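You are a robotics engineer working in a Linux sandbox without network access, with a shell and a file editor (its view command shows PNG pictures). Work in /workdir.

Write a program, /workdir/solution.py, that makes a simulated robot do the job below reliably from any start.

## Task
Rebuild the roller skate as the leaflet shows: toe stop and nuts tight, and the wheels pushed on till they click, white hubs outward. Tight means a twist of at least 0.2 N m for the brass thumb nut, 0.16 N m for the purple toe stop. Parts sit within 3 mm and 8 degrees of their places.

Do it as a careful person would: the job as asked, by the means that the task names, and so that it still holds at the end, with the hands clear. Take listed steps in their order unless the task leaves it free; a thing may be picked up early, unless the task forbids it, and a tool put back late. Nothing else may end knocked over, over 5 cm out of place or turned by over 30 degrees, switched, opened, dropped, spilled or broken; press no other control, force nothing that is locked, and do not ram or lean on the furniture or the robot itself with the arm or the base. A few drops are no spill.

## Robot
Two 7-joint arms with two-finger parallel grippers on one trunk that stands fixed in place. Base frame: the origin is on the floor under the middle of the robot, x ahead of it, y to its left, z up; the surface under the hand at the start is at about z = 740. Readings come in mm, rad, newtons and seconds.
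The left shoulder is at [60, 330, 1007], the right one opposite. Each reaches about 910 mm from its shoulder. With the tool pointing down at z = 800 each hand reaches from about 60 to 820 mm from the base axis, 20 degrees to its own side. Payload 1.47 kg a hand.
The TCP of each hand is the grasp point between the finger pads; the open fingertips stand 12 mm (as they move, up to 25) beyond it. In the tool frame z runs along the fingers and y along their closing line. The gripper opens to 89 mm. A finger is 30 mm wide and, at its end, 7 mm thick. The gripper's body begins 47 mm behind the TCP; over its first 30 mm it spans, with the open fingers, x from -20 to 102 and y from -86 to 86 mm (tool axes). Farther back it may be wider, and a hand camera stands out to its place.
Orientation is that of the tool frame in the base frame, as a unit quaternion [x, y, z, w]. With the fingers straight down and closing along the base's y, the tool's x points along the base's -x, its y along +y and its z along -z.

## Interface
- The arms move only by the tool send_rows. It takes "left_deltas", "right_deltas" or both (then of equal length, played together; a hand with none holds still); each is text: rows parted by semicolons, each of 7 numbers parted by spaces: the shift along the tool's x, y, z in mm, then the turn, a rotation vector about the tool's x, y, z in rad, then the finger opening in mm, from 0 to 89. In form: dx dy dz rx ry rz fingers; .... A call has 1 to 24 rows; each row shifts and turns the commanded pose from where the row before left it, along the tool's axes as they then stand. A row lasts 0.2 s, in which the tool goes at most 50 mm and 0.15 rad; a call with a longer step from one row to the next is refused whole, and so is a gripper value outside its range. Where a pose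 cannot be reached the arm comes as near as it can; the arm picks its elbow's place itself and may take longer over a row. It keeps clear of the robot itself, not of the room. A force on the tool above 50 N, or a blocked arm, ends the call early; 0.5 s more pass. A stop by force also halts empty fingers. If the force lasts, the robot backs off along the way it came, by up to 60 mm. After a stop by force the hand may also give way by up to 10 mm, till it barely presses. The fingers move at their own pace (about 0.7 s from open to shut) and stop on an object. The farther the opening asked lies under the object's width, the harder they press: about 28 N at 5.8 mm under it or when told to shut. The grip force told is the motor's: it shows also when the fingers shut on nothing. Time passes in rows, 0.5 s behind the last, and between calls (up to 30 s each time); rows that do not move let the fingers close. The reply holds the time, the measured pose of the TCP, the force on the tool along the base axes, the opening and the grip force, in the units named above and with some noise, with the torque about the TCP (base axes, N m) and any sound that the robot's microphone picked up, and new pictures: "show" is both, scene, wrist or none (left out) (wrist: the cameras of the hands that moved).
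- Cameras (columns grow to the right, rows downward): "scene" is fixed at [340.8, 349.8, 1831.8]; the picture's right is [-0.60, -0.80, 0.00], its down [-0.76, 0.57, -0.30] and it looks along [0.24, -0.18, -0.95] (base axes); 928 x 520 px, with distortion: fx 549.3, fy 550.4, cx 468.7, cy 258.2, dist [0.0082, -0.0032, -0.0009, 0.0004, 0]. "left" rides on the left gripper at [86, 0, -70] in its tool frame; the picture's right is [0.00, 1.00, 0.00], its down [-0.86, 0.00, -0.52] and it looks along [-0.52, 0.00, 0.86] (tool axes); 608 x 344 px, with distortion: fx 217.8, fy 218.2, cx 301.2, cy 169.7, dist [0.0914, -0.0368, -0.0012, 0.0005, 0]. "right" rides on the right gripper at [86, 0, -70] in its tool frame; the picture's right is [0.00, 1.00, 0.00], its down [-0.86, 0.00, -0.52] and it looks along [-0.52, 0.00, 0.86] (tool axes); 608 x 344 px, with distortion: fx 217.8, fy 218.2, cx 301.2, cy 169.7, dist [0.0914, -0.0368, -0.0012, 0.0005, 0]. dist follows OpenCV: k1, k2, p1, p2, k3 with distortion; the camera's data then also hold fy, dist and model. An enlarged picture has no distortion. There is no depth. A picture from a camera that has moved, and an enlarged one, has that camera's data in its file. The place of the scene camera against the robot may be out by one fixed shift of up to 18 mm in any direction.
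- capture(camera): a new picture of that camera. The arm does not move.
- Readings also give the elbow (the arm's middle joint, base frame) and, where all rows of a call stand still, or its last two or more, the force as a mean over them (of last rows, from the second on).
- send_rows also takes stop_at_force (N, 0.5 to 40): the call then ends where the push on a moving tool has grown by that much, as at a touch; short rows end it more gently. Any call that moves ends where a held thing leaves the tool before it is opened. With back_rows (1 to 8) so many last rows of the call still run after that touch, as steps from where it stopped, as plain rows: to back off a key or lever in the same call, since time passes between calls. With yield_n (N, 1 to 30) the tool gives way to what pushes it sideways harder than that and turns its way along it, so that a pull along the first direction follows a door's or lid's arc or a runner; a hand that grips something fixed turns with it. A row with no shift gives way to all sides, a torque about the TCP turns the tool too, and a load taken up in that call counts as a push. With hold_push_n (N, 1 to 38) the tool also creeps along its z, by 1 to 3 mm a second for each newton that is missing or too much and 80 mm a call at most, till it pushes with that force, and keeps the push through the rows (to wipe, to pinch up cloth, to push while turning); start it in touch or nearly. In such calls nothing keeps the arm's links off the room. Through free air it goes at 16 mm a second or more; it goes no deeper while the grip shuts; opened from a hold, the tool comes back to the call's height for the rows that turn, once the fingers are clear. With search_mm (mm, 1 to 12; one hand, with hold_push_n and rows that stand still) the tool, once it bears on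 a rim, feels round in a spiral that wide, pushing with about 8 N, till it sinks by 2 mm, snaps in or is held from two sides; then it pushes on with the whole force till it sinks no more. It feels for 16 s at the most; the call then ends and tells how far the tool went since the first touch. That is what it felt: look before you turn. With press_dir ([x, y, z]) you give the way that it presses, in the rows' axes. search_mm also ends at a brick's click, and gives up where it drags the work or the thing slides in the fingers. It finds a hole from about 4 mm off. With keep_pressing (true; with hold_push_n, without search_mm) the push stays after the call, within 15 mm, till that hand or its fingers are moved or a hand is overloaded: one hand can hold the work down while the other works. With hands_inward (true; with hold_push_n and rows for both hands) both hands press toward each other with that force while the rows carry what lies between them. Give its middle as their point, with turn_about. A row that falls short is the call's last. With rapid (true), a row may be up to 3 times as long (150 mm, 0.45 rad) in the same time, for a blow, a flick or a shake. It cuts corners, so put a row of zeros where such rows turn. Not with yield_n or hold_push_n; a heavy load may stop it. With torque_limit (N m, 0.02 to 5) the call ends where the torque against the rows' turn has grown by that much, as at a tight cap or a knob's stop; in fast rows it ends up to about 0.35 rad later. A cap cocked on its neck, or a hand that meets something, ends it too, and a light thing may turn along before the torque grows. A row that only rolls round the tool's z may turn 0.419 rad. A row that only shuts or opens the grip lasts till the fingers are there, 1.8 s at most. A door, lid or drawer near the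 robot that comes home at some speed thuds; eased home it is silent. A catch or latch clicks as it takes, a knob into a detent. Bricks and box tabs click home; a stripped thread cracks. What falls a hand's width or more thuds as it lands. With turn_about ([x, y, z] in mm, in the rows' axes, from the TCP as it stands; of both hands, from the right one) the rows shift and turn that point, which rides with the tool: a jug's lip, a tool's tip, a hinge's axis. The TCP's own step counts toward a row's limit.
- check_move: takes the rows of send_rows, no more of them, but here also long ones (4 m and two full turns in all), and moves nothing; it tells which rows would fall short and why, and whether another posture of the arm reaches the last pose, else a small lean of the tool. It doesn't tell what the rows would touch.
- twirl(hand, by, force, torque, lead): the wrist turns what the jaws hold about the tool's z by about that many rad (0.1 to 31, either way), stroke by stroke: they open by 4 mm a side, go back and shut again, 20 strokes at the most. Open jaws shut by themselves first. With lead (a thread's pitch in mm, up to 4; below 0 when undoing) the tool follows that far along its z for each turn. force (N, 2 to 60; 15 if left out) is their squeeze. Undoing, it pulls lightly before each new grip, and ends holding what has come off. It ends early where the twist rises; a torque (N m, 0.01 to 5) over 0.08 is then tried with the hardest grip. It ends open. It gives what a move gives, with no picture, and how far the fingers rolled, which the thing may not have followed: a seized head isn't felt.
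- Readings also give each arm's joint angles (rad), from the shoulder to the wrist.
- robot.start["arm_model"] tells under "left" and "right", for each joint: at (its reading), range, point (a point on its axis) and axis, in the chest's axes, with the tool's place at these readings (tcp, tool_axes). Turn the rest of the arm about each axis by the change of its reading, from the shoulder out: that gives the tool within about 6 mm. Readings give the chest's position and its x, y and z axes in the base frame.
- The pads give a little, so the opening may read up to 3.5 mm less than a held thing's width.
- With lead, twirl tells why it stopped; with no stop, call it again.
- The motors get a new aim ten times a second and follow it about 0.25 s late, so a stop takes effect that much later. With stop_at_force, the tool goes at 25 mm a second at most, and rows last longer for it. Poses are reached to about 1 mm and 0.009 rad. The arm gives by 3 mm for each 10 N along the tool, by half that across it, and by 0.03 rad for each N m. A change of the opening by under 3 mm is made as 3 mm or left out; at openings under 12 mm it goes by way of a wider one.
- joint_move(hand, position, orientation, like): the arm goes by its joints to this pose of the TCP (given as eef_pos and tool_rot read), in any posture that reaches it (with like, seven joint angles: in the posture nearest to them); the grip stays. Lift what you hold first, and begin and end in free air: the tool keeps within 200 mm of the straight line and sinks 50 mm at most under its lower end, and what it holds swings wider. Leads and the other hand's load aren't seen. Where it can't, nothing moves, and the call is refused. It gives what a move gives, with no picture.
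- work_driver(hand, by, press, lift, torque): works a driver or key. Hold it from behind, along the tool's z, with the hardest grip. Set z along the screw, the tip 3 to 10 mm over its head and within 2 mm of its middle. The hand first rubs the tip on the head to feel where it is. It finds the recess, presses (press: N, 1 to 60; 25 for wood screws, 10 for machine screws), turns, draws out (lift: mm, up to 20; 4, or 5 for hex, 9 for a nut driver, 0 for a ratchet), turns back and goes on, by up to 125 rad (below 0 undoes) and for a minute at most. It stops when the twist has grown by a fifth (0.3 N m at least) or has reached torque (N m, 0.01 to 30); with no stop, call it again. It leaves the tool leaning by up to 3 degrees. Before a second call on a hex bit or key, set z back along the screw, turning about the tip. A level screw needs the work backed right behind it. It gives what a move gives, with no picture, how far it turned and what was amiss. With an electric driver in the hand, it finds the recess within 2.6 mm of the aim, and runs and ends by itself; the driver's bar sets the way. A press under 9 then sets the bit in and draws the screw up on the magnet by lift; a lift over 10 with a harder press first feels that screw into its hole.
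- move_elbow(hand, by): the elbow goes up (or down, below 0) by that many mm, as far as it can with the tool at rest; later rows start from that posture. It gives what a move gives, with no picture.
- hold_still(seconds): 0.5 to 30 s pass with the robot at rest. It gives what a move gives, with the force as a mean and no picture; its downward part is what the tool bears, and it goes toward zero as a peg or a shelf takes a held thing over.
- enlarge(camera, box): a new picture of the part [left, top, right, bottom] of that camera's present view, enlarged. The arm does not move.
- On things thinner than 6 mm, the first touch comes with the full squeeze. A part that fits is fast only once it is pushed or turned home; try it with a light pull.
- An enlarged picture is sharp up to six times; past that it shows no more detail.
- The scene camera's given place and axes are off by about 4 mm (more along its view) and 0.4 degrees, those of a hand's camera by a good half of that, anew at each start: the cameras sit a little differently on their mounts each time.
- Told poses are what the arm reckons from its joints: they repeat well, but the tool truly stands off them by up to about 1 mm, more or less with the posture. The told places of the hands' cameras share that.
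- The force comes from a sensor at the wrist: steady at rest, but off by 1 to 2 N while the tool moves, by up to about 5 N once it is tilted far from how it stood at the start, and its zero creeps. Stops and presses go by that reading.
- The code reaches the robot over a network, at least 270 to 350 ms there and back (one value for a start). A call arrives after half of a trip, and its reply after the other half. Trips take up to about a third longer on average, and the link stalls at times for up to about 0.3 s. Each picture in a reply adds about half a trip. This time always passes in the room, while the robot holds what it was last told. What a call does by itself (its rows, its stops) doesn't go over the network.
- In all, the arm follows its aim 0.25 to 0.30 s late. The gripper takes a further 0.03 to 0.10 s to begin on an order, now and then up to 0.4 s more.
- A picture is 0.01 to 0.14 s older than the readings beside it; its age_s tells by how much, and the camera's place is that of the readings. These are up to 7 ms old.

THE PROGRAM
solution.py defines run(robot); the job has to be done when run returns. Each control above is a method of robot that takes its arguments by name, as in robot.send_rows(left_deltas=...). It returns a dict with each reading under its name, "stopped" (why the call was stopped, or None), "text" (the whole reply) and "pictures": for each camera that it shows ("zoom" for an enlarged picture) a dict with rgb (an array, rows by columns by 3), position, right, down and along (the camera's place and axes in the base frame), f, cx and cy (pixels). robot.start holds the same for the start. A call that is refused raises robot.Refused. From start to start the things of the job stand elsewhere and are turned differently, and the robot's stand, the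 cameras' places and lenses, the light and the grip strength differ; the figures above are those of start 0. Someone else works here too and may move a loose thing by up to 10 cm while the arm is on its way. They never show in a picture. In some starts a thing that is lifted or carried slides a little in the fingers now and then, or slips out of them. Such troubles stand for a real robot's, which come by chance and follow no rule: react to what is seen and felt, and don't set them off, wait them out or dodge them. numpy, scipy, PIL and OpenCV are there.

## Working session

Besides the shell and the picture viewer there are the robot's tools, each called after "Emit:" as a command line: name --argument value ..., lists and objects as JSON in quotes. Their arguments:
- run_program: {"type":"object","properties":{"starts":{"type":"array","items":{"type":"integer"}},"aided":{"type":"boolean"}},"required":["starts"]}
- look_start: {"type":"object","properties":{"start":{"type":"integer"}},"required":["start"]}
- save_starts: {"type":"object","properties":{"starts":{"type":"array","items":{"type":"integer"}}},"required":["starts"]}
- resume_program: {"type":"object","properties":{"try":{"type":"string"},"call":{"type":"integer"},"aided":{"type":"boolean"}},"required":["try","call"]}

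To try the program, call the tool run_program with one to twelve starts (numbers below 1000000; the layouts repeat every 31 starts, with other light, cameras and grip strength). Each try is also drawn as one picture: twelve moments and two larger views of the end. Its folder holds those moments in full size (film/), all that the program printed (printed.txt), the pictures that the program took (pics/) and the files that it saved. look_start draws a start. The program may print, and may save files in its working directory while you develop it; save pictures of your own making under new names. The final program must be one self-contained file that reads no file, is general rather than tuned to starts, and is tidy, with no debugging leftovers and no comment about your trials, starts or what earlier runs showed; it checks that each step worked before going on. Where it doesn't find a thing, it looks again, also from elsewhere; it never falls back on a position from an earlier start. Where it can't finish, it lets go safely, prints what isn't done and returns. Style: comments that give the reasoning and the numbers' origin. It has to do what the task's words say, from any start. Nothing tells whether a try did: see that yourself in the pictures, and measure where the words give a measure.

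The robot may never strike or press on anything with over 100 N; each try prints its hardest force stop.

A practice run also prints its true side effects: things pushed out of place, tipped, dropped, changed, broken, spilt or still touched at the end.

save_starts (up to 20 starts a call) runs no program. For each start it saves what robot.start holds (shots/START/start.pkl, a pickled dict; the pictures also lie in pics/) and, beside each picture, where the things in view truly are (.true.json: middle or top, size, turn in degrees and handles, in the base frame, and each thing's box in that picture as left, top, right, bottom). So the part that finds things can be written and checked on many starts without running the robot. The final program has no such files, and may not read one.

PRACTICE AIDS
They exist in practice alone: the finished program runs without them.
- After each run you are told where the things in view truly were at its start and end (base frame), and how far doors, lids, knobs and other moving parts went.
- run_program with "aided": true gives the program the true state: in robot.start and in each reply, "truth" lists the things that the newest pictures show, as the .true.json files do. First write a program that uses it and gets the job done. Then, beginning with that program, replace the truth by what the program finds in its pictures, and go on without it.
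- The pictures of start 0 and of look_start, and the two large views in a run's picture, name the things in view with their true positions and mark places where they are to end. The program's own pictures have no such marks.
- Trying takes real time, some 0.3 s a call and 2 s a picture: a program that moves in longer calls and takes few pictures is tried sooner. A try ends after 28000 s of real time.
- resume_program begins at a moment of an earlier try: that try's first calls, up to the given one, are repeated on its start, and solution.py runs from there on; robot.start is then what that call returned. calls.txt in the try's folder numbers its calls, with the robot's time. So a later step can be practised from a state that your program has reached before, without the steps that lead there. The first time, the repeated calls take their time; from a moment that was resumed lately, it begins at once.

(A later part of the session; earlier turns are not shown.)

```bash
cd /workdir/dev; cat arm.py plan.py
```

```text
# ---------------------------------------------------------------- the arms

OUT_OF_REACH = 'out of reach'  # the reply's words for a row that fell short


class Trouble(Exception):
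    """A step that did not work out, but may be tried again."""


class Defeat(Exception):
    """What ends the job."""


class Chain:
    """An arm's joints as robot.start gives them. It works on whole stacks of postures at once."""

    def __init__(self, start, name):
        model = start['arm_model'][name]
        chest = pose(start['chest position'], np.transpose(start['chest axes']))
        self.rest = np.array(model['at'])
        self.low, self.high = np.transpose(model['range'])
        self.points = apply(chest, model['point'])
        self.axes = unit(np.array(model['axis']) @ chest[:3, :3].T)
        self.tool = chest @ pose(model['tcp'], spin(rotvec_of(np.transpose(model['tool_axes']))))
        self.shoulder = self.points[0]
        self.length = np.linalg.norm(self.points[[3, 4]] - self.points[[1, 3]], axis=1).sum()

    def forward(self, q):
        """The tool's poses, and each joint's point and axis."""
        T, points, axes = np.tile(np.eye(4), (len(q), 1, 1)), [], []
        for point, axis, angles in zip(self.points, self.axes, (q - self.rest).T):
            points.append(T[:, :3, :3] @ point + T[:, :3, 3])
            axes.append(T[:, :3, :3] @ axis)
            link = np.tile(np.eye(4), (len(q), 1, 1))
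            link[:, :3, :3] = Rotation.from_rotvec(angles[:, None] * axis).as_matrix()
            link[:, :3, 3] = point - link[:, :3, :3] @ point
            T = T @ link
        return T @ self.tool, np.stack(points, 1), np.stack(axes, 1)

    def solve(self, targets):
        """Elbow-up postures for these tool poses, and by how many mm each misses."""
        out = targets[:, :3, 3] - 200 * targets[:, :3, 2] - self.shoulder
        q = np.tile([0, 0.2, 0, 1.6, 0, 1.0, 0], (len(targets), 1))
        q[:, 0] = np.arctan2(out[:, 1], out[:, 0]) * np.sign(self.axes[0, 2])
        T, _, axes = self.forward(q)
        between = T[:, :3, :3].transpose(0, 2, 1) @ targets[:, :3, :3]
        roll = np.arctan2(between[:, 1, 0] - between[:, 0, 1], between[:, 0, 0] + between[:, 1, 1])
        q[:, 6] = roll * np.sign(axes[0, 6] @ T[0, :3, 2])
        for pull in np.r_[np.full(22, 0.15), np.zeros(8)]:
            T, points, axes = self.forward(q)
            error = np.c_[(targets[:, :3, 3] - T[:, :3, 3]) / 300,
                          rotvec_of(targets[:, :3, :3] @ T[:, :3, :3].transpose(0, 2, 1))]
            Jt = np.concatenate([np.cross(axes, T[:, None, :3, 3] - points) / 300, axes], 2)
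            J = Jt.transpose(0, 2, 1)
            untwist = -pull * q * (0, 0, 1, 0, 1, 0, 0)  # the spare freedom keeps upper arm and forearm untwisted
            rest = error[..., None] - J @ untwist[..., None]
            step = untwist + (Jt @ np.linalg.solve(J @ Jt + 2e-3 * np.eye(6), rest))[..., 0]
            step *= np.minimum(1, 0.4 / np.maximum(np.abs(step).max(1, keepdims=True), 1e-9))
            q = np.clip(q + step, self.low, self.high)
        return q, 300 * np.linalg.norm(error, axis=1)


class Arm:
    """One arm with its gripper and camera. T is the measured pose of the tool, `aim` the commanded one."""

    def __init__(self, robot, name):
        self.robot, self.name = robot, name
        self.chain = Chain(robot.start, name)
        self.clicks = 0
        self.read(robot.start)
        self.aim, self.opening = self.T, OPEN
        self.lens = robot.start['pictures'][name]
        self.mount = self.told_mount = inverse(self.T) @ camera_of(self.lens)

    def read(self, reply):
        own = {key[len(self.name) + 1:]: value for key, value in reply.items() if key.startswith(self.name)}
        self.T = pose(own['eef_pos'], Rotation.from_quat(own['tool_rot']).as_matrix())
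        self.joints, self.gap = np.array(own['joint angles']), own['finger_gap']
        self.force, self.torque = np.array(own['wrist_force']), np.array(own['torque'])
        self.stopped = reply['stopped'] or (OUT_OF_REACH if OUT_OF_REACH in reply['text'] else None)
        self.clicks += any(text.startswith('heard') and ('snap' in text or 'click' in text)
                           for text in reply['text'].splitlines())
        trace(self, reply)  #D

    def send(self, rows, **options):
        text = '; '.join(' '.join(f'{n:.4f}' for n in (*row, self.opening)) for row in rows)
        self.read(self.robot.send_rows(**{f'{self.name}_deltas': text}, **options))

    def move(self, *poses, step=40.0, turn=0.13, rest=True, **options):
        """Commands the tool through these poses in straight lines; returns why it stopped early, if it did."""
        rows, aim = [], self.aim
        for begin, end in zip((aim,) + poses, poses):
            shift, rotvec = end[:3, 3] - begin[:3, 3], rotvec_of(end[:3, :3] @ begin[:3, :3].T)
            n = max(1, math.ceil(max(np.linalg.norm(shift) / step, np.linalg.norm(rotvec) / turn)))
            for k in range(1, n + 1):
                row = inverse(aim) @ pose(begin[:3, 3] + shift * k / n, spin(rotvec * k / n) @ begin[:3, :3])
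                # The robot rounds rows to 0.1 mm; rounding here lets the next row make up for it.
                rows.append(np.r_[row[:3, 3].round(1), rotvec_of(row[:3, :3]).round(4)])
                aim = aim @ pose(rows[-1][:3], spin(rows[-1][3:]))
        if rest and (np.linalg.norm(rows[-1][:3]) > 12 or np.linalg.norm(rows[-1][3:]) > 0.15):
            rows += [np.zeros(6)] * 2  # after a fast row the arm needs 0.9 s to come to rest
        for k in range(0, len(rows), 24):
            self.send(rows[k:k + 24], **options)
            if self.stopped:
                break
        self.aim = self.T if self.stopped else aim
        return self.stopped

    def press(self, direction, rows, **options):
        """Goes along `direction`, at 3 mm a row, till it pushes with 6 N; eases off and returns where it got."""
        free = self.force
        self.send([np.zeros(6)] * rows, hold_push_n=6, press_dir=(direction @ self.T[:3, :3]).tolist(), **options)
        reached = self.T
        self.ease(free)
        return reached

    def ease(self, free):
        """Gives way till the force reads as it did in free air, so that the hand won't spring when it lets go."""
        for _ in range(5):
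            self.aim, load = self.T, self.force - free
            if np.linalg.norm(load) < 2.5:
                return
            self.move(shifted(self.aim, 0.4 * load), rest=False)
        self.aim = self.T

    def swing(self, T):
        """Goes by the joints, which also untwists the arm."""
        like = self.chain.solve(T[None])[0][0]
        try:
            self.read(self.robot.joint_move(hand=self.name, position=T[:3, 3].tolist(), like=like.tolist(),
                                            orientation=Rotation.from_matrix(T[:3, :3]).as_quat().tolist()))
            self.aim = self.T if self.stopped else T
        except self.robot.Refused as refusal:
            print('REFUSED', refusal)  #D
            self.move(T)  # both ends are high up, so the straight way is free too

    def fingers(self, opening):
        self.opening = opening
        self.send([np.zeros(6)])

    def view_from(self, T, picture=None):
        """The hand's camera with the tool at T; without a picture it serves to tell what would be seen."""
        return View(picture or self.lens, T @ self.mount, [s.moved(T) for s in finger_solids(self.gap, 0.8)])

    def look(self, points=None):
        """A new picture of the hand's camera, enlarged so as just to hold these points if any are given."""
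        if points is None:
            picture = self.robot.capture(camera=self.name)['pictures'][self.name]
        else:
            picture = enlarged(self.robot, self.name, self.view_from(self.T), points)
        self.T = camera_of(picture) @ inverse(self.told_mount)  # the arm creeps by up to 1 mm after a move
        return self.view_from(self.T, picture)

    def find_camera(self):
        """The camera sits a few mm off its told place; its own fingertips, which are known, show by how much."""
        self.fingers(44)
        shape, tip = pads_shape(self.gap), fingertip(self.gap)
        view = self.look(apply(self.T, [(x, y, tip + z) for x in (-19, 19) for y in (-35, 35) for z in (-20, 5)]))
        view.screens, along = [], view.axes[2]
        starts = [search(shape, shifted(self.T, depth * along), view, 7, across=along)[0][1] for depth in range(-6, 7, 3)]
        score, T = best_fit(shape, starts, [view], (3, 3, 3, FIXED, FIXED, FIXED), pull=10)
        print('calib', self.name, round(score, 2), (self.T[:3, 3] - T[:3, 3]) @ self.T[:3, :3]); save_fit('pads', view, [(shape, T)])  #D
        if score > 0.35:
            self.mount = inverse(T) @ self.T @ self.mount
        return score > 0.35


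def enlarged(robot, camera, view, points):
    uv = view.project(points)
    low, high = uv.min(0), uv.max(0)
    half = view.size / 2 * np.clip(((high - low) / view.size).max(), 1 / 6, 1)  # sharp up to six times
    middle = np.clip((low + high) / 2, half, view.size - half)
    corners = np.r_[middle - half, middle + half]
    return robot.enlarge(camera=camera, box=[int(n) for n in corners])['pictures']['zoom']


def around(point, radius):
    """The corners of an octahedron: enough to frame a ball in a picture."""
    return point + radius * np.r_[np.eye(3), -np.eye(3)]


# ---------------------------------------------------------------- grips and places

Grip = collections.namedtuple('Grip', 'cost T width')  # T is the tool's pose in the part's frame


def tilted(azimuth, tilt):
    """Fingers down, then leaning by `tilt` toward the camera's side, which lies along `azimuth`."""
    return spin(azimuth * Z) @ np.diag([1.0, -1, -1]) @ spin(tilt * Y)


def pinch(cost, R, width, at=(0, 0, 0), past=0.0):
    """A grip with the fingertips some mm `past` the point `at`."""
    return Grip(cost, pose(at + (past - fingertip(width)) * R[:, 2], R), width)


def rim_grips(kind, low):
    """Across a part that lies flat, with the fingers' lowest corner `low` mm over its underside.

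    Leaning gives the reach that the far kingpin needs; at about 40 degrees the camera looks straight down.
    """
    return [pinch(((tilt - 38) / 25) ** 2, R, kind.width, (tilt / 7.5 - 6, 0, low - kind.height / 2) + 15 * R[:, 0])
            for tilt in range(0, 51, 10) for R in [tilted(0, rad(tilt))]]


def tread_grips():
    """Across the tread from the white side, so that the push runs through the middle of the pads."""
    return [pinch(((tilt - 55) / 40) ** 2, tilted(0, -rad(tilt)), WHEEL.width, past=18) for tilt in (45, 55, 65, 77, 90)]


def axle_grips(leans, rolls, past, out=31.5, width=TRUCK.width):
    """On either end of the truck's tube, where the fingers pass its block and ring. Shallow ones cost more."""
    return [pinch(((lean - 10) / 30) ** 2 + min((roll / 35) ** 2, 2) + 12 / past - 0.75,
                  spin(rad(roll) * Y) @ tilted(-end * math.pi / 2, rad(lean)), width,
                  AXLE + end * (out + min(abs(lean), 20) * past / 72) * Y, past)
            for end, lean, roll in itertools.product((-1, 1), leans, rolls)]


def all_round_grips(width, azimuth=0.0, past=0.0):
    """Across a ring or cylinder from every side, a little past its axis."""
    return [pinch(3.0, R, width, past=max(past, 5 * abs(R[0, 2])))
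            for tilt in range(-180, 180, 10) for R in [tilted(azimuth, rad(tilt))]]


def face_grips(kind):
    """On the flat faces of a round part that lies on its side; the shallow ones get over low things beside it."""
    return [pinch(5 - past / 8, np.c_[side * Y, -side * Z, -X], kind.height, past=past)
            for side in (-1, 1) for past in (3, -5)]


# A washer stands free on its peg and overhangs its seat, so the fingers may reach below it. The others
# lie on the board and come to lie on something wider. The toe stop's cone ends 11.5 mm up.
GRIPS = {WASHER: rim_grips(WASHER, -2.5), ORANGE: rim_grips(ORANGE, 2.7), BLUE: rim_grips(BLUE, 2.7),
         NUT: rim_grips(NUT, 2.7), TOE_STOP: rim_grips(TOE_STOP, 12), WHEEL: tread_grips(),
         TRUCK: axle_grips(range(-10, 31, 10), range(-40, 41, 10), 16)}
# For parts that have been moved or dropped: more grips that can fit them, and some that can only shift them.
ROLLS, LEANS = range(-180, 180, 10), range(-30, 46, 15)
MORE_GRIPS = {kind: grips + all_round_grips(kind.width) for kind, grips in GRIPS.items()}
MORE_GRIPS[WASHER] += rim_grips(WASHER, 1.2)
MORE_GRIPS[TRUCK] = axle_grips([0], ROLLS, 3) + axle_grips(LEANS, ROLLS, 8) + axle_grips(LEANS, ROLLS, 14)
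ODD_GRIPS = {kind: face_grips(kind) for kind in GRIPS}
ODD_GRIPS[TRUCK] = axle_grips((0, 15), ROLLS, 8, 52.5, 7.6)  # on the bare axle; on it or the tube as they lie flat; on the ring
ODD_GRIPS[TRUCK] += [grip for end in ((52.5, 7.6), ()) for grip in axle_grips([0], range(-180, 180, 5), 2, *end)]
ODD_GRIPS[TRUCK] += [grip for azimuth in (-20, 0, 20, 160, 180, 200) for grip in all_round_grips(29.2, rad(azimuth), 4)]
FINGERTIPS = [pinch(tilt / 30, R, 0.0, 15 * R[:, 0]) for tilt in (5, 20, 35) for R in [tilted(0, rad(tilt))]]
TURN_STEP = rad(10)
TURNS = [pose(R=spin(k * TURN_STEP * Z)) for k in range(36)]
OVER = pose(R=spin(math.pi * X))
# The twist (N m) is the task's; pitch and length are measured.
Thread = collections.namedtuple('Thread', 'twist pitch length')
THREADS = {NUT: Thread(0.2, 1.5, 8.7), TOE_STOP: Thread(0.16, 1.8, 7.3)}
SPREAD = 20.0   # how much wider than a part the fingers come at it
LET_GO = 11.0   # and how much wider they leave it, where there is less room


def drawn_back(kind, T):
    """The shift that frees open fingers at T, if one of them may lie under the part; else they just rise."""
    return -20 * T[:3, 2] * (kind is TRUCK or abs(T[2, 1]) > 0.3)


def turns_of(kind):
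    """The turns about its own axis that leave a part as it was."""
    return TURNS[:1] if kind is TRUCK else TURNS


def ups_within_reach(grip):
    """Directions in a part's frame that can point up while this grip holds it over a top, the most upright first."""
    ups = [spin(rad(angle) * Y)[:, 2] for angle in sorted(range(-165, 181, 15), key=abs)]
    return [up for up in ups if grip.T[:3, 2] @ up < -0.6] or ups


def awkwardness(up):
    """The cost of letting a part go with this direction up; from 30 degrees or less it still settles upright."""
    return (math.acos(min(up[2], 1)) / rad(15)) ** 2


class Part:
    """T is None while the part is in a hand or missing; it is then looked for from its `last` pose outward."""

    def __init__(self, kind, T):
        self.kind, self.T, self.last, self.slot = kind, T, T, None

    def solids(self):
        return self.kind.shape.placed(self.T)


class Slot:
    """A part's place on its `host` (the skate, or the truck in another slot), and the pin it slides onto.

    T is the seated part's pose on the host; it comes in along its own z and meets the pin `entry` mm before.
    """

    def __init__(self, name, kind, T, entry, host=None):
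        self.name, self.kind, self.T, self.entry, self.host = f'{name} {kind.name}'.strip(), kind, T, entry, host
        self.part, self.fitter, self.fast = None, None, False  # fast: felt to be tight, or heard to click
        radius, flat = {TOE_STOP: (4.0, 3.0), WHEEL: (3.8, 3.0)}.get(kind, (4.87, 4.0))
        end = entry - kind.height / 2
        self.pin = Shape([post(radius, end - 11, end - 1.3), post(flat, end - 2, end, drawn=False)], [(0, 0, end, flat)])
        self.pin_end = np.array([0, 0, end])


def leaflet():
    """The slots in the leaflet's order. Within a step the far one comes first, while the way to it is free."""
    slots = [Slot('', TOE_STOP, pose((STUD_X, 0, BOSS_TOP + TOE_STOP.height / 2)), STUD_TOP - BOSS_TOP)]
    z = SEAT_TOP
    for layer, kind in (('lower ', WASHER), ('', ORANGE), ('', TRUCK), ('', BLUE), ('upper ', WASHER), ('', NUT)):
        for end, yaw in (('rear', 0), ('front', math.pi)):  # both pivots point away from the skate's middle
            slots.append(Slot(layer + end, kind, pose((KINGPIN_X[end], 0, z + kind.height / 2), spin(yaw * Z)),
                              KINGPIN_TOP - z))
        z += kind.height
    for truck in [s for s in slots if s.kind is TRUCK]:
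        for side in (1, -1):
            T = pose((AXLE_X, side * (WHEEL_SEAT + WHEEL.height / 2), AXLE_Z), frame(side * Y))
            hand = 'left' if side * truck.T[1, 1] > 0 else 'right'
            slots.append(Slot(f'{truck.name.split()[0]} {hand}', WHEEL, T, AXLE_END - WHEEL_SEAT, truck))
    return slots


@functools.cache
def hand_points(narrow, wide):
    """Points on the hand with its fingers at two openings, and the room that each of them needs.

    Errors are about 1 mm at the fingertips and grow toward the wrist, whose outline is known less well.
    """
    points = np.concatenate([skin(finger_solids(narrow)[::4], 7), skin(finger_solids(wide)[::4], 7),
                             skin(finger_solids(wide), 16), skin(HAND_BODY, 24)])
    return points, 1 + 0.06 * np.maximum(fingertip(wide) - 15 - points[:, 2], 0)


class Planner:
    """Rates tool poses for one arm among the given solids: the lower the better, inf if impossible."""

    def __init__(self, arm, solids, outward):
        self.arm, self.solids, self.outward = arm, solids, outward
        reach = np.array([np.abs(s.T[:3, :3]) @ s.half for s in solids])
        middles = np.array([s.T[:3, 3] for s in solids])
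        self.lows, self.highs = middles - reach, middles + reach

    def strain(self, poses):
        """The cost of reaching each pose, and the elbow's and the wrist's place there."""
        chain = self.arm.chain
        q, miss = chain.solve(poses)
        joints = chain.forward(q)[1]
        spare = chain.length - np.linalg.norm(joints[:, 4] - chain.shoulder, axis=1)
        room = np.minimum(q - chain.low, chain.high - q).min(1)
        # The robot stalls when less than about 10 mm of stretch are left, and may flip a wrist that is straight.
        cost = (30 / np.maximum(spare, 1)) ** 2 + (0.25 / np.maximum(room, 0.01)) ** 2
        cost += 0.04 / (q[:, 5] ** 2 + 0.03) + 0.2 * (q[:, [2, 4]] ** 2).sum(1)
        return np.where((miss < 1) & (spare > 15) & (room > 0.12), cost, np.inf), joints[:, 3:5]

    def crowding(self, T, limbs, hand, way):
        """The cost of how near the hand comes to things at T, and on the way there (a list of shifts)."""
        local, needs = hand
        points = apply(T, local)
        # What stands behind the kit (the leaflet, leaning back) is not measured: keep out of there if possible.
        beyond = ((points - T[:3, 3]) @ (self.outward - 0.4 * Z)).max()
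        radii, needs = np.r_[np.zeros(len(local)), np.full(5, 65)], np.r_[needs, np.full(5, 12)]
        points, ample = np.r_[points, np.linspace(*limbs, 5)], (radii + 4 * needs)[:, None]
        room = 4.0  # in units of the need; more than this counts as ample
        for shift in way:
            # Only points that come near a solid's bounding box are worth measuring.
            lows, highs = points + shift - ample, points + shift + ample
            for k in np.flatnonzero(((self.lows < highs.max(0)) & (self.highs > lows.min(0))).all(1)):
                near = np.flatnonzero(lows[:, 2] < self.highs[k, 2])
                near = near[((lows[near] < self.highs[k]) & (highs[near] > self.lows[k])).all(1)]
                if len(near):
                    room = min(room, ((self.solids[k].distance(points[near] + shift) - radii[near]) / needs[near]).min())
                if room <= 1:
                    return np.inf
        return 3 / room ** 2 + max(0, beyond - 35) / 25

    def room_for(self, points):
        """How far these points are from the nearest solid, if that is under 10 mm."""
        near = ((self.lows < points.max(0) + 10) & (self.highs > points.min(0) - 10)).all(1)
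        return min((self.solids[k].distance(points).min() for k in np.flatnonzero(near)), default=10.0)

    def table(self, stands, grips):
        """The tool's poses for each grip on the part in each of its `stands`, with their strains and limbs."""
        poses = np.array(stands)[None] @ np.array([grip.T for grip in grips])[:, None]
        costs, limbs = np.full(poses.shape[:2], np.inf), np.zeros(poses.shape[:2] + (2, 3))
        down = poses[..., 2, 2] < 0.1  # no hand can come from below
        if down.any():
            costs[down], limbs[down] = self.strain(poses[down])
        return zip(grips, poses, costs, limbs)

    def best(self, kind, stands, grips, spread, way, extra=0.0):
        """For each grip the cheapest stand, as (cost, its index). `way` must be free, and its end in reach."""
        ends, found = self.table([shifted(T, way[-1]) for T in stands], grips), []
        for (grip, poses, costs, limbs), (_, _, end_costs, _) in zip(self.table(stands, grips), ends):
            best, hand, costs = (np.inf, 0), hand_points(grip.width + 6, grip.width + spread), costs + 0.3 * end_costs + extra
            for k in costs.argsort():
                if costs[k] + 0.8 >= best[0]:  # crowding adds 0.2 at the least, and seldom under 0.8
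                    break
                back = drawn_back(kind, poses[k])
                shifts = [np.zeros(3)] * bool(back.any()) + [back + shift for shift in way]
                best = min(best, (costs[k] + self.crowding(poses[k], limbs[k], hand, shifts), k))
            found.append(best)
        return found

    def widest(self, stands, grips, way):
        """For each grip the longest free arc round a thread, as (cost, its first stand's index, its angle)."""
        found = []
        for grip, poses, costs, limbs in self.table(stands, grips):
            hand, middle, ends = hand_points(grip.width + 6, grip.width + LET_GO), costs.argmin(), []
            for direction in (1, -1):
                n = -1
                while n < 10:  # 100 degrees either way: the last joint then stays well inside its range
                    k = (middle + direction * (n + 1)) % len(poses)
                    if costs[k] > 1.2 or self.crowding(poses[k], limbs[k], hand, way) > 3:
                        break
                    n += 1
                ends.append(n)
            arc, within = sum(ends) * TURN_STEP, (middle + np.arange(-ends[1], ends[0] + 1)) % len(poses)
            found.append((6 / arc + 4 * costs[within].mean(), within[-1], arc) if arc > 0.8 else (np.inf, 0, 0.0))
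        return found
```

```bash
cd /workdir/dev; sed -n 1,400p job.py
```

```text
# ---------------------------------------------------------------- the bench

class Bench:
    """What stands where on the table, and how the arms get about over it."""

    def __init__(self, robot):
        self.robot = robot
        self.arms = [Arm(robot, 'left'), Arm(robot, 'right')]
        self.busy = None        # the arm that is over the work
        self.skate = None       # its pose
        self.boards = []        # their poses
        self.fixtures = [box((-2000, 2000), (-2000, 2000), (0, TABLE_Z))]
        self.parts = []

    def over_pins(self):
        return self.skate[2, 3] + KINGPIN_TOP

    def top_under(self, point):
        on_board = any(s.distance(np.r_[point[:2], TABLE_Z + 1]) < 0 for s in self.fixtures)
        return TABLE_Z + BOARD_THICKNESS * on_board

    def assembly(self):
        """The solids of the skate and of the parts on it."""
        return SKATE.placed(self.skate) + [s for part in self.parts if part.slot for s in part.solids()]

    def solids(self):
        """The solids of all things whose places are known."""
        return self.fixtures + SKATE.placed(self.skate) + [s for p in self.parts if p.T is not None for s in p.solids()]

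    def high(self):
        """A height of the TCP from which a joint move, which may sink 50 mm, clears the kingpins."""
        return self.over_pins() + 85

    def raised(self, T, points):
        """The pose T, lifted if need be till these points of its frame clear the kingpins."""
        return shifted(T, max(self.over_pins() + 18 - apply(T, points)[:, 2].min(), 0) * Z)

    def rise(self, arm):
        """Straight up, and at the end a little inward, for reach."""
        inward = unit((arm.chain.shoulder - arm.aim[:3, 3]) * (1, 1, 0))
        for slanted in (45, 400):  # slanted all the way if the arm is stretched already
            up = self.high() - arm.aim[2, 3]
            straight = shifted(arm.aim, max(up - slanted, 0) * Z)
            if up < 3 or not arm.move(straight, shifted(straight, min(up, slanted) * (Z + 0.6 * inward)), rest=False):
                return

    def park(self, arm, aside=45):
        """Out of the other arm's way: as high as at the start, and some degrees to its own side of the skate."""
        azimuth = bearing(self.skate[:3, 3] - arm.chain.shoulder) + math.copysign(rad(aside), arm.chain.shoulder[1])
        at = arm.chain.shoulder + 420 * spin(azimuth * Z)[:, 0]
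        arm.swing(pose((at[0], at[1], TABLE_Z + 370), tilted(azimuth, 0.5)))

    def use(self, arm):
        """Lifts the arm that worked last, and parks it if it is the other one's turn."""
        if self.busy:
            self.rise(self.busy)
            if self.busy is not arm:
                self.park(self.busy)
        self.busy = arm

    def overlook(self, point):
        """Brings the nearer hand's camera high above the point, leaning so as to look past the fingers."""
        arm = min(self.arms, key=lambda a: np.linalg.norm(point - a.chain.shoulder))
        self.use(arm)
        way = (point - arm.chain.shoulder) * (1, 1, 0)
        R = tilted(bearing(way), 0.45)
        at = arm.chain.shoulder + unit(way) * min(np.linalg.norm(way), 700) - R @ arm.mount[:3, 3]
        arm.swing(pose((at[0], at[1], self.high()), R))
        if arm.opening < OPEN:
            arm.fingers(OPEN)
        return arm

    # ------------------------------------------------------------ finding the kit

    def survey(self):
        """Finds boards and toe stop roughly by their colours, then measures everything from close above."""
        views = [View(picture) for picture in self.robot.start['pictures'].values()]
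        spots = [spot for view in views for spot in spot_boards(view)]
        for aside in (45, 25, 60):  # the arms hide things, so all three cameras look again with the arms elsewhere
            self.skate = self.between(spots)
            for arm in self.arms:
                self.park(arm, aside)
            views += [View(self.robot.capture(camera=name)['pictures'][name]) for name in ('scene', 'left', 'right')]
            spots += [spot for view in views[-3:] for spot in spot_boards(view)]
            if {side for _, _, side in spots} == {-1, 1}:
                break
        for arm in self.arms:
            arm.find_camera()
        self.skate = self.between(spots)
        self.find_skate()
        for side in (1, -1):
            self.find_board([T for _, T, s in sorted(spots, key=lambda spot: -spot[0]) if s == side], side)
        purple = [p for view in views for p in blobs(view, 'purple', TABLE_Z + 20, 600, 2500)]
        toe_stop = Part(TOE_STOP, pose(min(purple, key=lambda p: np.linalg.norm(p - self.skate[:3, 3]),
                                           default=self.skate[:3, 3])))
        self.parts.append(toe_stop)
        self.hunt(toe_stop)

    def between(self, spots):
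        """Where to look for the skate first: between the boards, or else a board's length beside the one."""
        best = {side: T for _, T, side in sorted(spots, key=lambda spot: spot[0])}
        points = [apply(T, (0, -300 * side * (len(best) == 1), 0)) for side, T in best.items()]
        points = points or [arm.T[:3, 3] + 300 * X for arm in self.arms]
        return pose(np.r_[np.mean(points, 0)[:2], TABLE_Z + PLATE_HEIGHT])

    def find_skate(self):
        likeliest = self.skate[:3, 3]
        across = np.cross(Z, unit(likeliest * (1, 1, 0)))
        for aside in (0, 120, -120, 240, -240):
            point = likeliest + aside * across
            arm = self.overlook(point)
            guesses = [pose(point, spin(yaw * Z)) for yaw in np.radians(np.arange(0, 360, 4))]
            _, T = recognise(SKATE, guesses, [arm.look()], 140, (4, 4, 3, 0.002, 0.002, 0.05))
            views = [arm.look(around(apply(T, (x, 0, 25)), 75)) for x in (-65, 55)]
            score, T = best_fit(SKATE, [shifted(T, h * Z) for h in (-3, 0, 3)], views, (3, 3, 3, 0.002, 0.002, 0.02))
            print('skate', round(score, 2), T[:3, 3], deg(T)); [save_fit('skate', v, [(SKATE, T)], f'{score:.2f}') for v in views]  #D
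            if score > 0.45:
                self.skate = T
                return
        raise Defeat('the skate is not to be seen')

    def find_board(self, spots, side):
        """Fits a board with all that is on it; a part that is not where it should be shows when it is taken."""
        parts, board = board_layout(side)
        whole = Shape(board.solids + [s for kind, T in parts for s in kind.shape.placed(T)])
        for spot in spots[:4]:
            # From beyond the wheels the camera sees their hubs as well.
            arm = self.overlook(apply(spot, (-55, side * 60, 0)))
            view = arm.look(apply(spot, [(x, side * y, 0) for x in (-175, 65) for y in (-170, 180)]))
            guesses = [turned(spot, yaw * Z, spot[:3, 3]) for yaw in np.radians(np.arange(-10, 11, 1.5))]
            score, T = recognise(whole, guesses, [view], 40, (4, 4, 0.3, FIXED, FIXED, 0.03))
            print('board', side, round(score, 2), T[:3, 3], deg(T)); save_fit('board', view, [(whole, T)], f'{score:.2f}')  #D
            if score > 0.35:
                self.boards.append(T)
                self.fixtures += board.placed(T)
                self.parts += [Part(kind, white_side_out(view, T @ P) if kind is WHEEL else T @ P) for kind, P in parts]
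                return
        raise Defeat('a board of parts is not to be seen')

    def hunt(self, part, on_pin=()):
        """Finds a loose part however it lies: on the table, on the skate, or in one of the poses `on_pin`."""
        part.T, near, level = None, part.last[:3, 3], TABLE_Z + BOARD_THICKNESS + 5
        # These looks overlap, and see behind the skate for each other.
        points = [np.r_[apply(self.skate, (x, y, 0))[:2], level] for x in (-170, 20, 210) for y in range(-640, 641, 183)]
        points += [np.r_[near[:2], level], self.skate[:3, 3]]
        points.sort(key=lambda point: np.linalg.norm((point - near) * (1, 1, 0.3)))
        score, T = 0.0, None
        for found in (found for point in points for found in self.sightings(part.kind, point, on_pin)):
            score, T = max((score, T), found, key=first)
            if score > 0.48:  # other things imitate a part up to about 0.4
                break
        if score < 0.35:
            raise Defeat(f'a {part.kind.name} is not to be found')
        # A ring's faces are alike. The nut's only look so: it is taken to lie as it was last, till its thread tells.
        up = part.last[:3, 2] if part.kind is NUT else T[:3, 2] if part.kind.two_sided else Z
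        part.T = part.last = T if T[:3, 2] @ up >= 0 else T @ OVER

    def sightings(self, kind, point, on_pin):
        """What may be a stray part of this kind round the point, as (support, pose), the likeliest first."""
        arm, on_skate = self.overlook(point), point[2] > TABLE_Z + 50
        wide, stand = arm.look(around(point, 150)), arm.aim
        known = [s for part in self.parts if part.T is not None and not part.slot for s in part.solids()]
        strange = strangeness(wide, kind, point, self.boards, known + ([] if on_skate else self.assembly()))
        like = [part.T[:3, 3] for part in self.parts if part.kind is kind and part.T is not None]
        if on_skate:  # steel on steel has no tint of its own, so all of the plate is searched
            places = [(list(on_pin), 8)] + [(kind.lies(apply(self.skate, (x, 0, -2))), 50) for x in (-80, 0, 80)]
        else:
            places = [(kind.lies(np.r_[spot[:2], self.top_under(spot)]), 10 + kind.radius / 2)
                      for spot in suspects(wide, strange, kind, point)]
        print('  wide', kind.name, point, [(p[0][0][:3, 3].round()).tolist() for p in places if p[0]]); save_fit('wide ' + kind.name, wide, [])  #D

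        def stray(T):
            if kind is WASHER and abs(T[2, 2]) < 0.4:  # any two lines would pass for a washer on its edge
                return False
            uv = wide.project(apply(T, 0.85 * kind.skin + 0.15 * kind.middle))
            columns, rows = uv[wide.inside(uv)].astype(int).T
            return strange[rows, columns].sum() > 0.2 * len(uv) and all(np.linalg.norm(T[:3, 3] - p) > 12 for p in like)
        for lies, reach in (place for place in places if place[0]):
            view = arm.look(around(apply(lies[0], kind.middle), kind.radius + reach + 8))
            _, T = recognise(kind.shape, lies, [view], reach, LEANING, 3, stray)
            if T is None:
                continue
            score, T = recognise(kind.shape, [T] + kind.tumbles(T), [view], 10, LEANING)
            print('  stray', round(score, 2), T[:3, 3], T[2, :3]); save_fit('stray ' + kind.name, view, [(kind.shape, T)], f'{score:.2f}')  #D
            if score > 0.33:
                score, T = self.measure(kind, T, view, lies)
                room = min(solid.distance(apply(T, kind.skin)).min() for solid in self.solids())
                print('  room', round(room, 1), stray(T))  #D
                if stray(T) and abs(room) < 6:  # a real part neither floats nor sinks into things
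                    yield score, T
                arm.move(stand)

    def measure(self, kind, T, view, lies):
        """A second look from 150 mm aside gives a part's height, and tells whether it is level like one of the `lies`."""
        arm, middle, screens = self.busy, apply(T, kind.middle), self.assembly()
        over, inward = np.r_[middle[:2], view.eye[2]], unit((arm.chain.shoulder - middle) * (1, 1, 0))

        def merit(way):
            """Best along a level hole, to see a wheel's hub; rather inward; and with nothing in between."""
            other = arm.view_from(shifted(arm.aim, over + 150 * way - view.eye))
            hidden = np.any([s.hides(other.eye, apply(T, kind.skin)) for s in screens + other.screens], 0).mean()
            return abs(way @ T[:3, 2]) + 0.5 * way @ inward - 4 * hidden + min(np.linalg.norm(other.eye - view.eye) / 50, 3)
        arm.move(shifted(arm.aim, over + 150 * max((turn[:3, 0] for turn in TURNS), key=merit) - view.eye))
        views = [view, arm.look(around(middle, kind.radius + 20))]
        along = (middle - view.eye) / (middle[2] - view.eye[2])
        _, T = best_fit(kind.shape, [shifted(T, h * along) for h in range(-15, 36, 5)], views, LEANING, pull=12)
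        leaning = recognise(kind.shape, [T] + kind.tumbles(T), views, 8, LEANING)
        middle = apply(leaning[1], kind.middle)
        level = (3, 3, 3) + (0.1 if kind is TRUCK else 0.005,) * 2 + (0.1,)
        score, T = recognise(kind.shape, [shifted(L, middle - apply(L, kind.middle)) for L in lies], views, 8, level)
        print('  two looks', round(score, 2), T[:3, 3], T[2, :3], 'leaning', round(leaning[0], 2), leaning[1][:3, 3], leaning[1][2, :3])  #D
        leans = leaning[0] > score + 0.05
        score, T = leaning if leans else (score, T)
        lowest = min(apply(T, kind.skin), key=lambda point: point[2])
        air = lowest[2] - self.top_under(lowest if leans else middle)
        print('  air', round(air, 1))  #D
        if -6 < air < (0 if leans else 3):  # it rests on a top, whose height is known better
            T = shifted(T, -air * along)
        [save_fit('stray2 ' + kind.name, v, [(kind.shape, T)], f'{score:.2f}') for v in views]  #D
        if kind is WHEEL:
            T = white_side_out(max(views, key=lambda v: abs(unit(v.eye - middle) @ T[:3, 2])), T)
        return score, T


# ---------------------------------------------------------------- the job

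Plan = collections.namedtuple('Plan', 'cost arm grip pick place arc')


class Job(Bench):
    def __init__(self, robot):
        super().__init__(robot)
        self.slots = leaflet()
        self.held, self.grip = None, None  # the part in the busy hand, and its grip as last measured
        self.failed = []        # the plans that went wrong for the present slot

    # ------------------------------------------------------------ planning

    def seat(self, slot):
        """The pose of a part that sits in the slot."""
        if slot.host is None:
            return self.skate @ slot.T
        return (slot.host.part.T if slot.host.part else self.seat(slot.host)) @ slot.T

    def planner(self, arm, up_to=None):
        """A planner among all that is known; the slots `up_to` this one count as filled."""
        solids = self.solids()
        for slot in self.slots[:self.slots.index(up_to) + 1] if up_to else ():
            solids += [] if slot.part else slot.kind.shape.placed(self.seat(slot))
        return Planner(arm, solids, self.skate[:3, 0])

    def picks(self, arm, part, grips):
        """For each grip, the cost of taking the part so and the part's pose that goes with it."""
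        sides = [part.T] if part.kind.two_sided or part.T[2, 2] > 0.8 else [part.T, part.T @ OVER]
        stands = [side @ turn for side in sides for turn in turns_of(part.kind)]
        way = [h * Z for h in np.linspace(0, self.over_pins() + 50 - part.T[2, 3], 7)]
        return [(grip.cost + cost + 2 * sum(plan.arm is arm and plan.grip is grip for plan in self.failed), stands[k])
                for grip, (cost, k) in zip(grips, self.planner(arm).best(part.kind, stands, grips, SPREAD, way))]

    def places(self, arm, slot, grips):
        """For each grip, the cost of fitting the part so, its turn in the slot, and the arc of a screwing stroke."""
        kind, seat, planner, turns = slot.kind, self.seat(slot), self.planner(arm, slot), turns_of(slot.kind)
        if kind in THREADS:
            up = THREADS[kind].length * Z
            found = planner.widest([shifted(seat @ turn, up) for turn in turns], grips, [-up])
            return [(cost, turns[k], arc) for cost, k, arc in found]
        way = [h * seat[:3, 2] for h in np.linspace(0, slot.entry + 15, 3)]
        if kind is WHEEL:
            way += [way[-1] + h * Z for h in (30, 65)]
        return [(cost, turns[k], 0.0) for cost, k in planner.best(kind, [seat @ turn for turn in turns], grips, LET_GO, way)]

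    def choose(self, slot, grips):
        """The part for this slot and its plan, such that the like parts still suit the like slots."""
        parts = [p for p in self.parts if p.kind is slot.kind and not p.slot]
        slots = [s for s in self.slots if s.kind is slot.kind and not s.part]
        picks = {arm: [self.picks(arm, part, grips) for part in parts] for arm in self.arms}
        places = {arm: [self.places(arm, s, grips) for s in slots] for arm in self.arms}
        plans = [[min((Plan(pick[0] + place[0], arm, grip, pick[1], *place[1:]) for arm in self.arms
                       for grip, pick, place in zip(grips, picks[arm][i], places[arm][j])),
                      key=first) for j in range(len(slots))] for i in range(len(parts))]
        costs = np.minimum([[plan.cost for plan in row] for row in plans], 1e3)
        costs[:, 0] *= 1.01  # between equals the present slot gets the easier part
        costs[:, 0] -= [1e4 * (part.T[2, 3] > TABLE_Z + 100) for part in parts]  # one that lies on the skate is in the way
        i = linear_sum_assignment(costs.T)[1][0]
        return parts[i], plans[i][0]

    def rest(self, arm, grip, slot):
        """Where to lay down a part held so, as (cost, its pose): as upright as can be, near the arm that fits it."""
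        kind, planner = slot.kind, self.planner(arm)
        slot.fitter = slot.fitter or min(self.arms, key=lambda a: min(map(first, self.places(a, slot, GRIPS[kind]))))
        spots = [(0, apply(board, (-48, y, 0))) for board in self.boards for y in (-70, 70)]  # a free strip
        spots.append((3, apply(self.skate, (-200, 0, TABLE_Z - self.skate[2, 3]))))  # in easy reach, but near the edge
        rests = [(cost + awkwardness(up) + drop / 3 + 2 * (np.linalg.norm(spot - slot.fitter.chain.shoulder) / 550) ** 4,
                  kind.lying(up, spot + drop * Z, yaw)) for up in ups_within_reach(grip)[:4] for cost, spot in spots
                 for drop in (2, 9) for yaw in np.radians(np.arange(0, 360, 30))]
        rests = [(cost, T) for cost, T in rests if planner.room_for(apply(T, kind.skin)) > 1]
        if not rests:
            return np.inf, None
        costs, stands = zip(*rests)
        cost, k = planner.best(kind, stands, [grip], LET_GO, [h * Z for h in np.linspace(0, 200, 5)], costs)[0]
        return cost, stands[k]

    def meeting(self, giver, taker, kind, held):
        """How the other hand can take over a part that is `held` so, as (cost, its grip, the part's pose then)."""
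        solids = finger_solids(held.width) + finger_solids(held.width + LET_GO) + HAND_BODY
        by_giver = Planner(taker, [s.moved(held.T) for s in solids], np.zeros(3))
        hand, limbs = hand_points(kind.width, kind.width + SPREAD), np.full((2, 3), 1e3)
        # It comes onto the part's top, and from well opposite the first hand.
        grips = [grip._replace(T=turn @ grip.T) for grip in MORE_GRIPS[kind] for turn in turns_of(kind)[::9]]
        grips = [(grip.cost + 3 * (1 + facing) + by_giver.crowding(grip.T, limbs, hand, np.outer((0, -30, -70, -130), along)), grip)
                 for grip in grips for along in [grip.T[:3, 2]] for facing in [along @ held.T[:3, 2]]
                 if along[2] < -0.75 and facing < -0.2]
        # It is passed over the table, in line with the kit, where the farther arm has the shortest way.
        spots = sorted(apply(self.skate, [(-60, y, 0) for y in range(-480, 481, 80)]),
                       key=lambda spot: max(np.linalg.norm(spot - arm.chain.shoulder) for arm in self.arms))[:3]
        across, best = frame(taker.chain.shoulder - giver.chain.shoulder), (np.inf, None, None)
        for own, grip in sorted(grips, key=first)[:4]:
            hands = [(giver, held.T), (taker, grip.T)]
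            hands += [(arm, T @ pose(-130 * Z)) for arm, T in hands]
            points = np.concatenate([apply(T, hand[0][::9]) for _, T in hands])
            line_up = frame(held.T[:3, 2] - grip.T[:3, 2]).T  # the line from wrist to wrist lies about across the robot
            poses = np.array([self.raised(pose(spot, spin(yaw * Z) @ across @ turn[:3, :3] @ line_up), points)
                              for spot in spots for yaw in (-0.5, 0, 0.5) for turn in TURNS])
            costs = own + sum(self.planner(arm).strain(poses @ T)[0] for arm, T in hands) / 2
            costs += (poses[:, 2, 3] - self.over_pins()) / 60  # the lower, the less harm if it falls
            best = min(best, (costs.min(), grip, poses[costs.argmin()]), key=first)
        return best

    # ------------------------------------------------------------ taking and carrying

    def take(self, part, plan):
        """Looks at the part from close above, where it may have been moved from just now, and grips it."""
        arm, kind, width = plan.arm, part.kind, plan.grip.width
        outline, tips = apply(plan.pick, kind.skin), skin(finger_solids(width), 30)

        def way_in(tool, room):
            """From where the fingertips are `room` over the part and over the tallest one, a wheel on a board."""
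            back = shifted(tool, drawn_back(kind, tool))
            up = max(TABLE_Z + 68, outline[:, 2].max()) + room - apply(back, tips)[:, 2].min()
            return shifted(back, max(up, 0) * Z), back, tool
        self.use(arm)
        part.T, above = None, way_in(plan.pick @ plan.grip.T, 10)[0]
        arm.swing(shifted(above, max(self.high() - above[2, 3], 0) * Z))
        arm.opening = width + SPREAD
        arm.move(above)
        view = arm.look(np.concatenate([outline + 10 * d for d in (X, -X, Y, -Y)]))
        guesses = [T for _, T in search(kind.shape, plan.pick, view, 12, count=2)]
        yaw = 0.05 if abs(plan.pick[2, 2]) < 0.9 or kind is TRUCK else FIXED
        score, T = best_fit(kind.shape, guesses, [view], (3, 3, 1.5, FIXED, FIXED, yaw))
        print('  pick', kind.name, round(score, 2), T is not None and (T[:3, 3], T[:3, 3] - plan.pick[:3, 3], deg(T @ inverse(plan.pick)))); save_fit('pick ' + kind.name, view, [(kind.shape, T)] if score else [], f'{score:.2f}')  #D
        self.failed.append(plan)  # should it come to another attempt, that prefers another grip
        if score < 0.35:
            raise Trouble(f'the {kind.name} is not where it was')
        # One picture tells the distance less well than the known height does.
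        T = shifted(T, (T[:3, 3] - view.eye) * (plan.pick[2, 3] - T[2, 3]) / (T[2, 3] - view.eye[2]))
        tool = T @ plan.grip.T
        if arm.move(*way_in(tool, 0), stop_at_force=5) and np.linalg.norm(arm.T[:3, 3] - tool[:3, 3]) > 2.5:
            raise Trouble(f'the fingers met something over the {kind.name}')
        usual = any(grip is plan.grip for grip in GRIPS[kind])
        if not usual and apply(tool, tips)[:, 2].min() < self.top_under(tool[:3, 3]) + 6:
            # To hold what lies this low, the tips must brush the top. They grow as they shut.
            arm.press(-Z, 3)
            arm.move(shifted(arm.aim, (fingertip(width) - fingertip(arm.gap) + 0.3) * Z))
        arm.fingers(0)
        self.held, self.grip = part, plan.grip._replace(T=inverse(T) @ arm.T)
        if abs(arm.gap + 1 - width) > 3:
            gap = arm.gap
            self.release(SPREAD)
            raise Trouble(f'the fingers closed to {gap} mm on the {kind.name}')

    def release(self, room=LET_GO):
        arm, kind, self.held = self.busy, self.held.kind, None
        arm.fingers(self.grip.width + room)
        if drawn_back(kind, arm.aim).any():
            arm.move(shifted(arm.aim, drawn_back(kind, arm.aim)), step=11)

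    def check_hold(self):
        part = self.held
        part.last = self.busy.T @ inverse(self.grip.T)
        if self.busy.gap < 0.6 * self.grip.width - 1:
            self.held = None
            raise Trouble(f'the {part.kind.name} slipped out of the fingers')

    def carry(self, goal):
        """Takes the tool straight up, over the kingpins, and down to the goal."""
        arm = self.busy
        load = np.r_[apply(inverse(self.grip.T), self.held.kind.skin), skin(finger_solids(self.grip.width) + HAND_BODY, 30)]
        start, end = self.raised(arm.aim, load), self.raised(goal, load)
        # On the way it takes the turns that the joints pass, so that the last joint never runs into its stop.
        turns = arm.chain.forward(np.linspace(arm.joints, arm.chain.solve(end[None])[0][0], 5))[0][:, :3, :3]
        way = [self.raised(pose(p, R), load) for p, R in zip(np.linspace(start[:3, 3], end[:3, 3], 5), turns)][1:-1]
        stopped = arm.move(shifted(arm.aim, 5 * Z), shifted(arm.aim, 18 * Z), start, *way, end, goal)
        self.check_hold()
        if stopped == OUT_OF_REACH:  # the arm has wound itself up on the way, and a joint move unwinds it
            self.rise(arm)
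            arm.swing(shifted(end, max(self.high() - end[2, 3], 0) * Z))
            stopped = arm.move(goal)
            self.check_hold()
```

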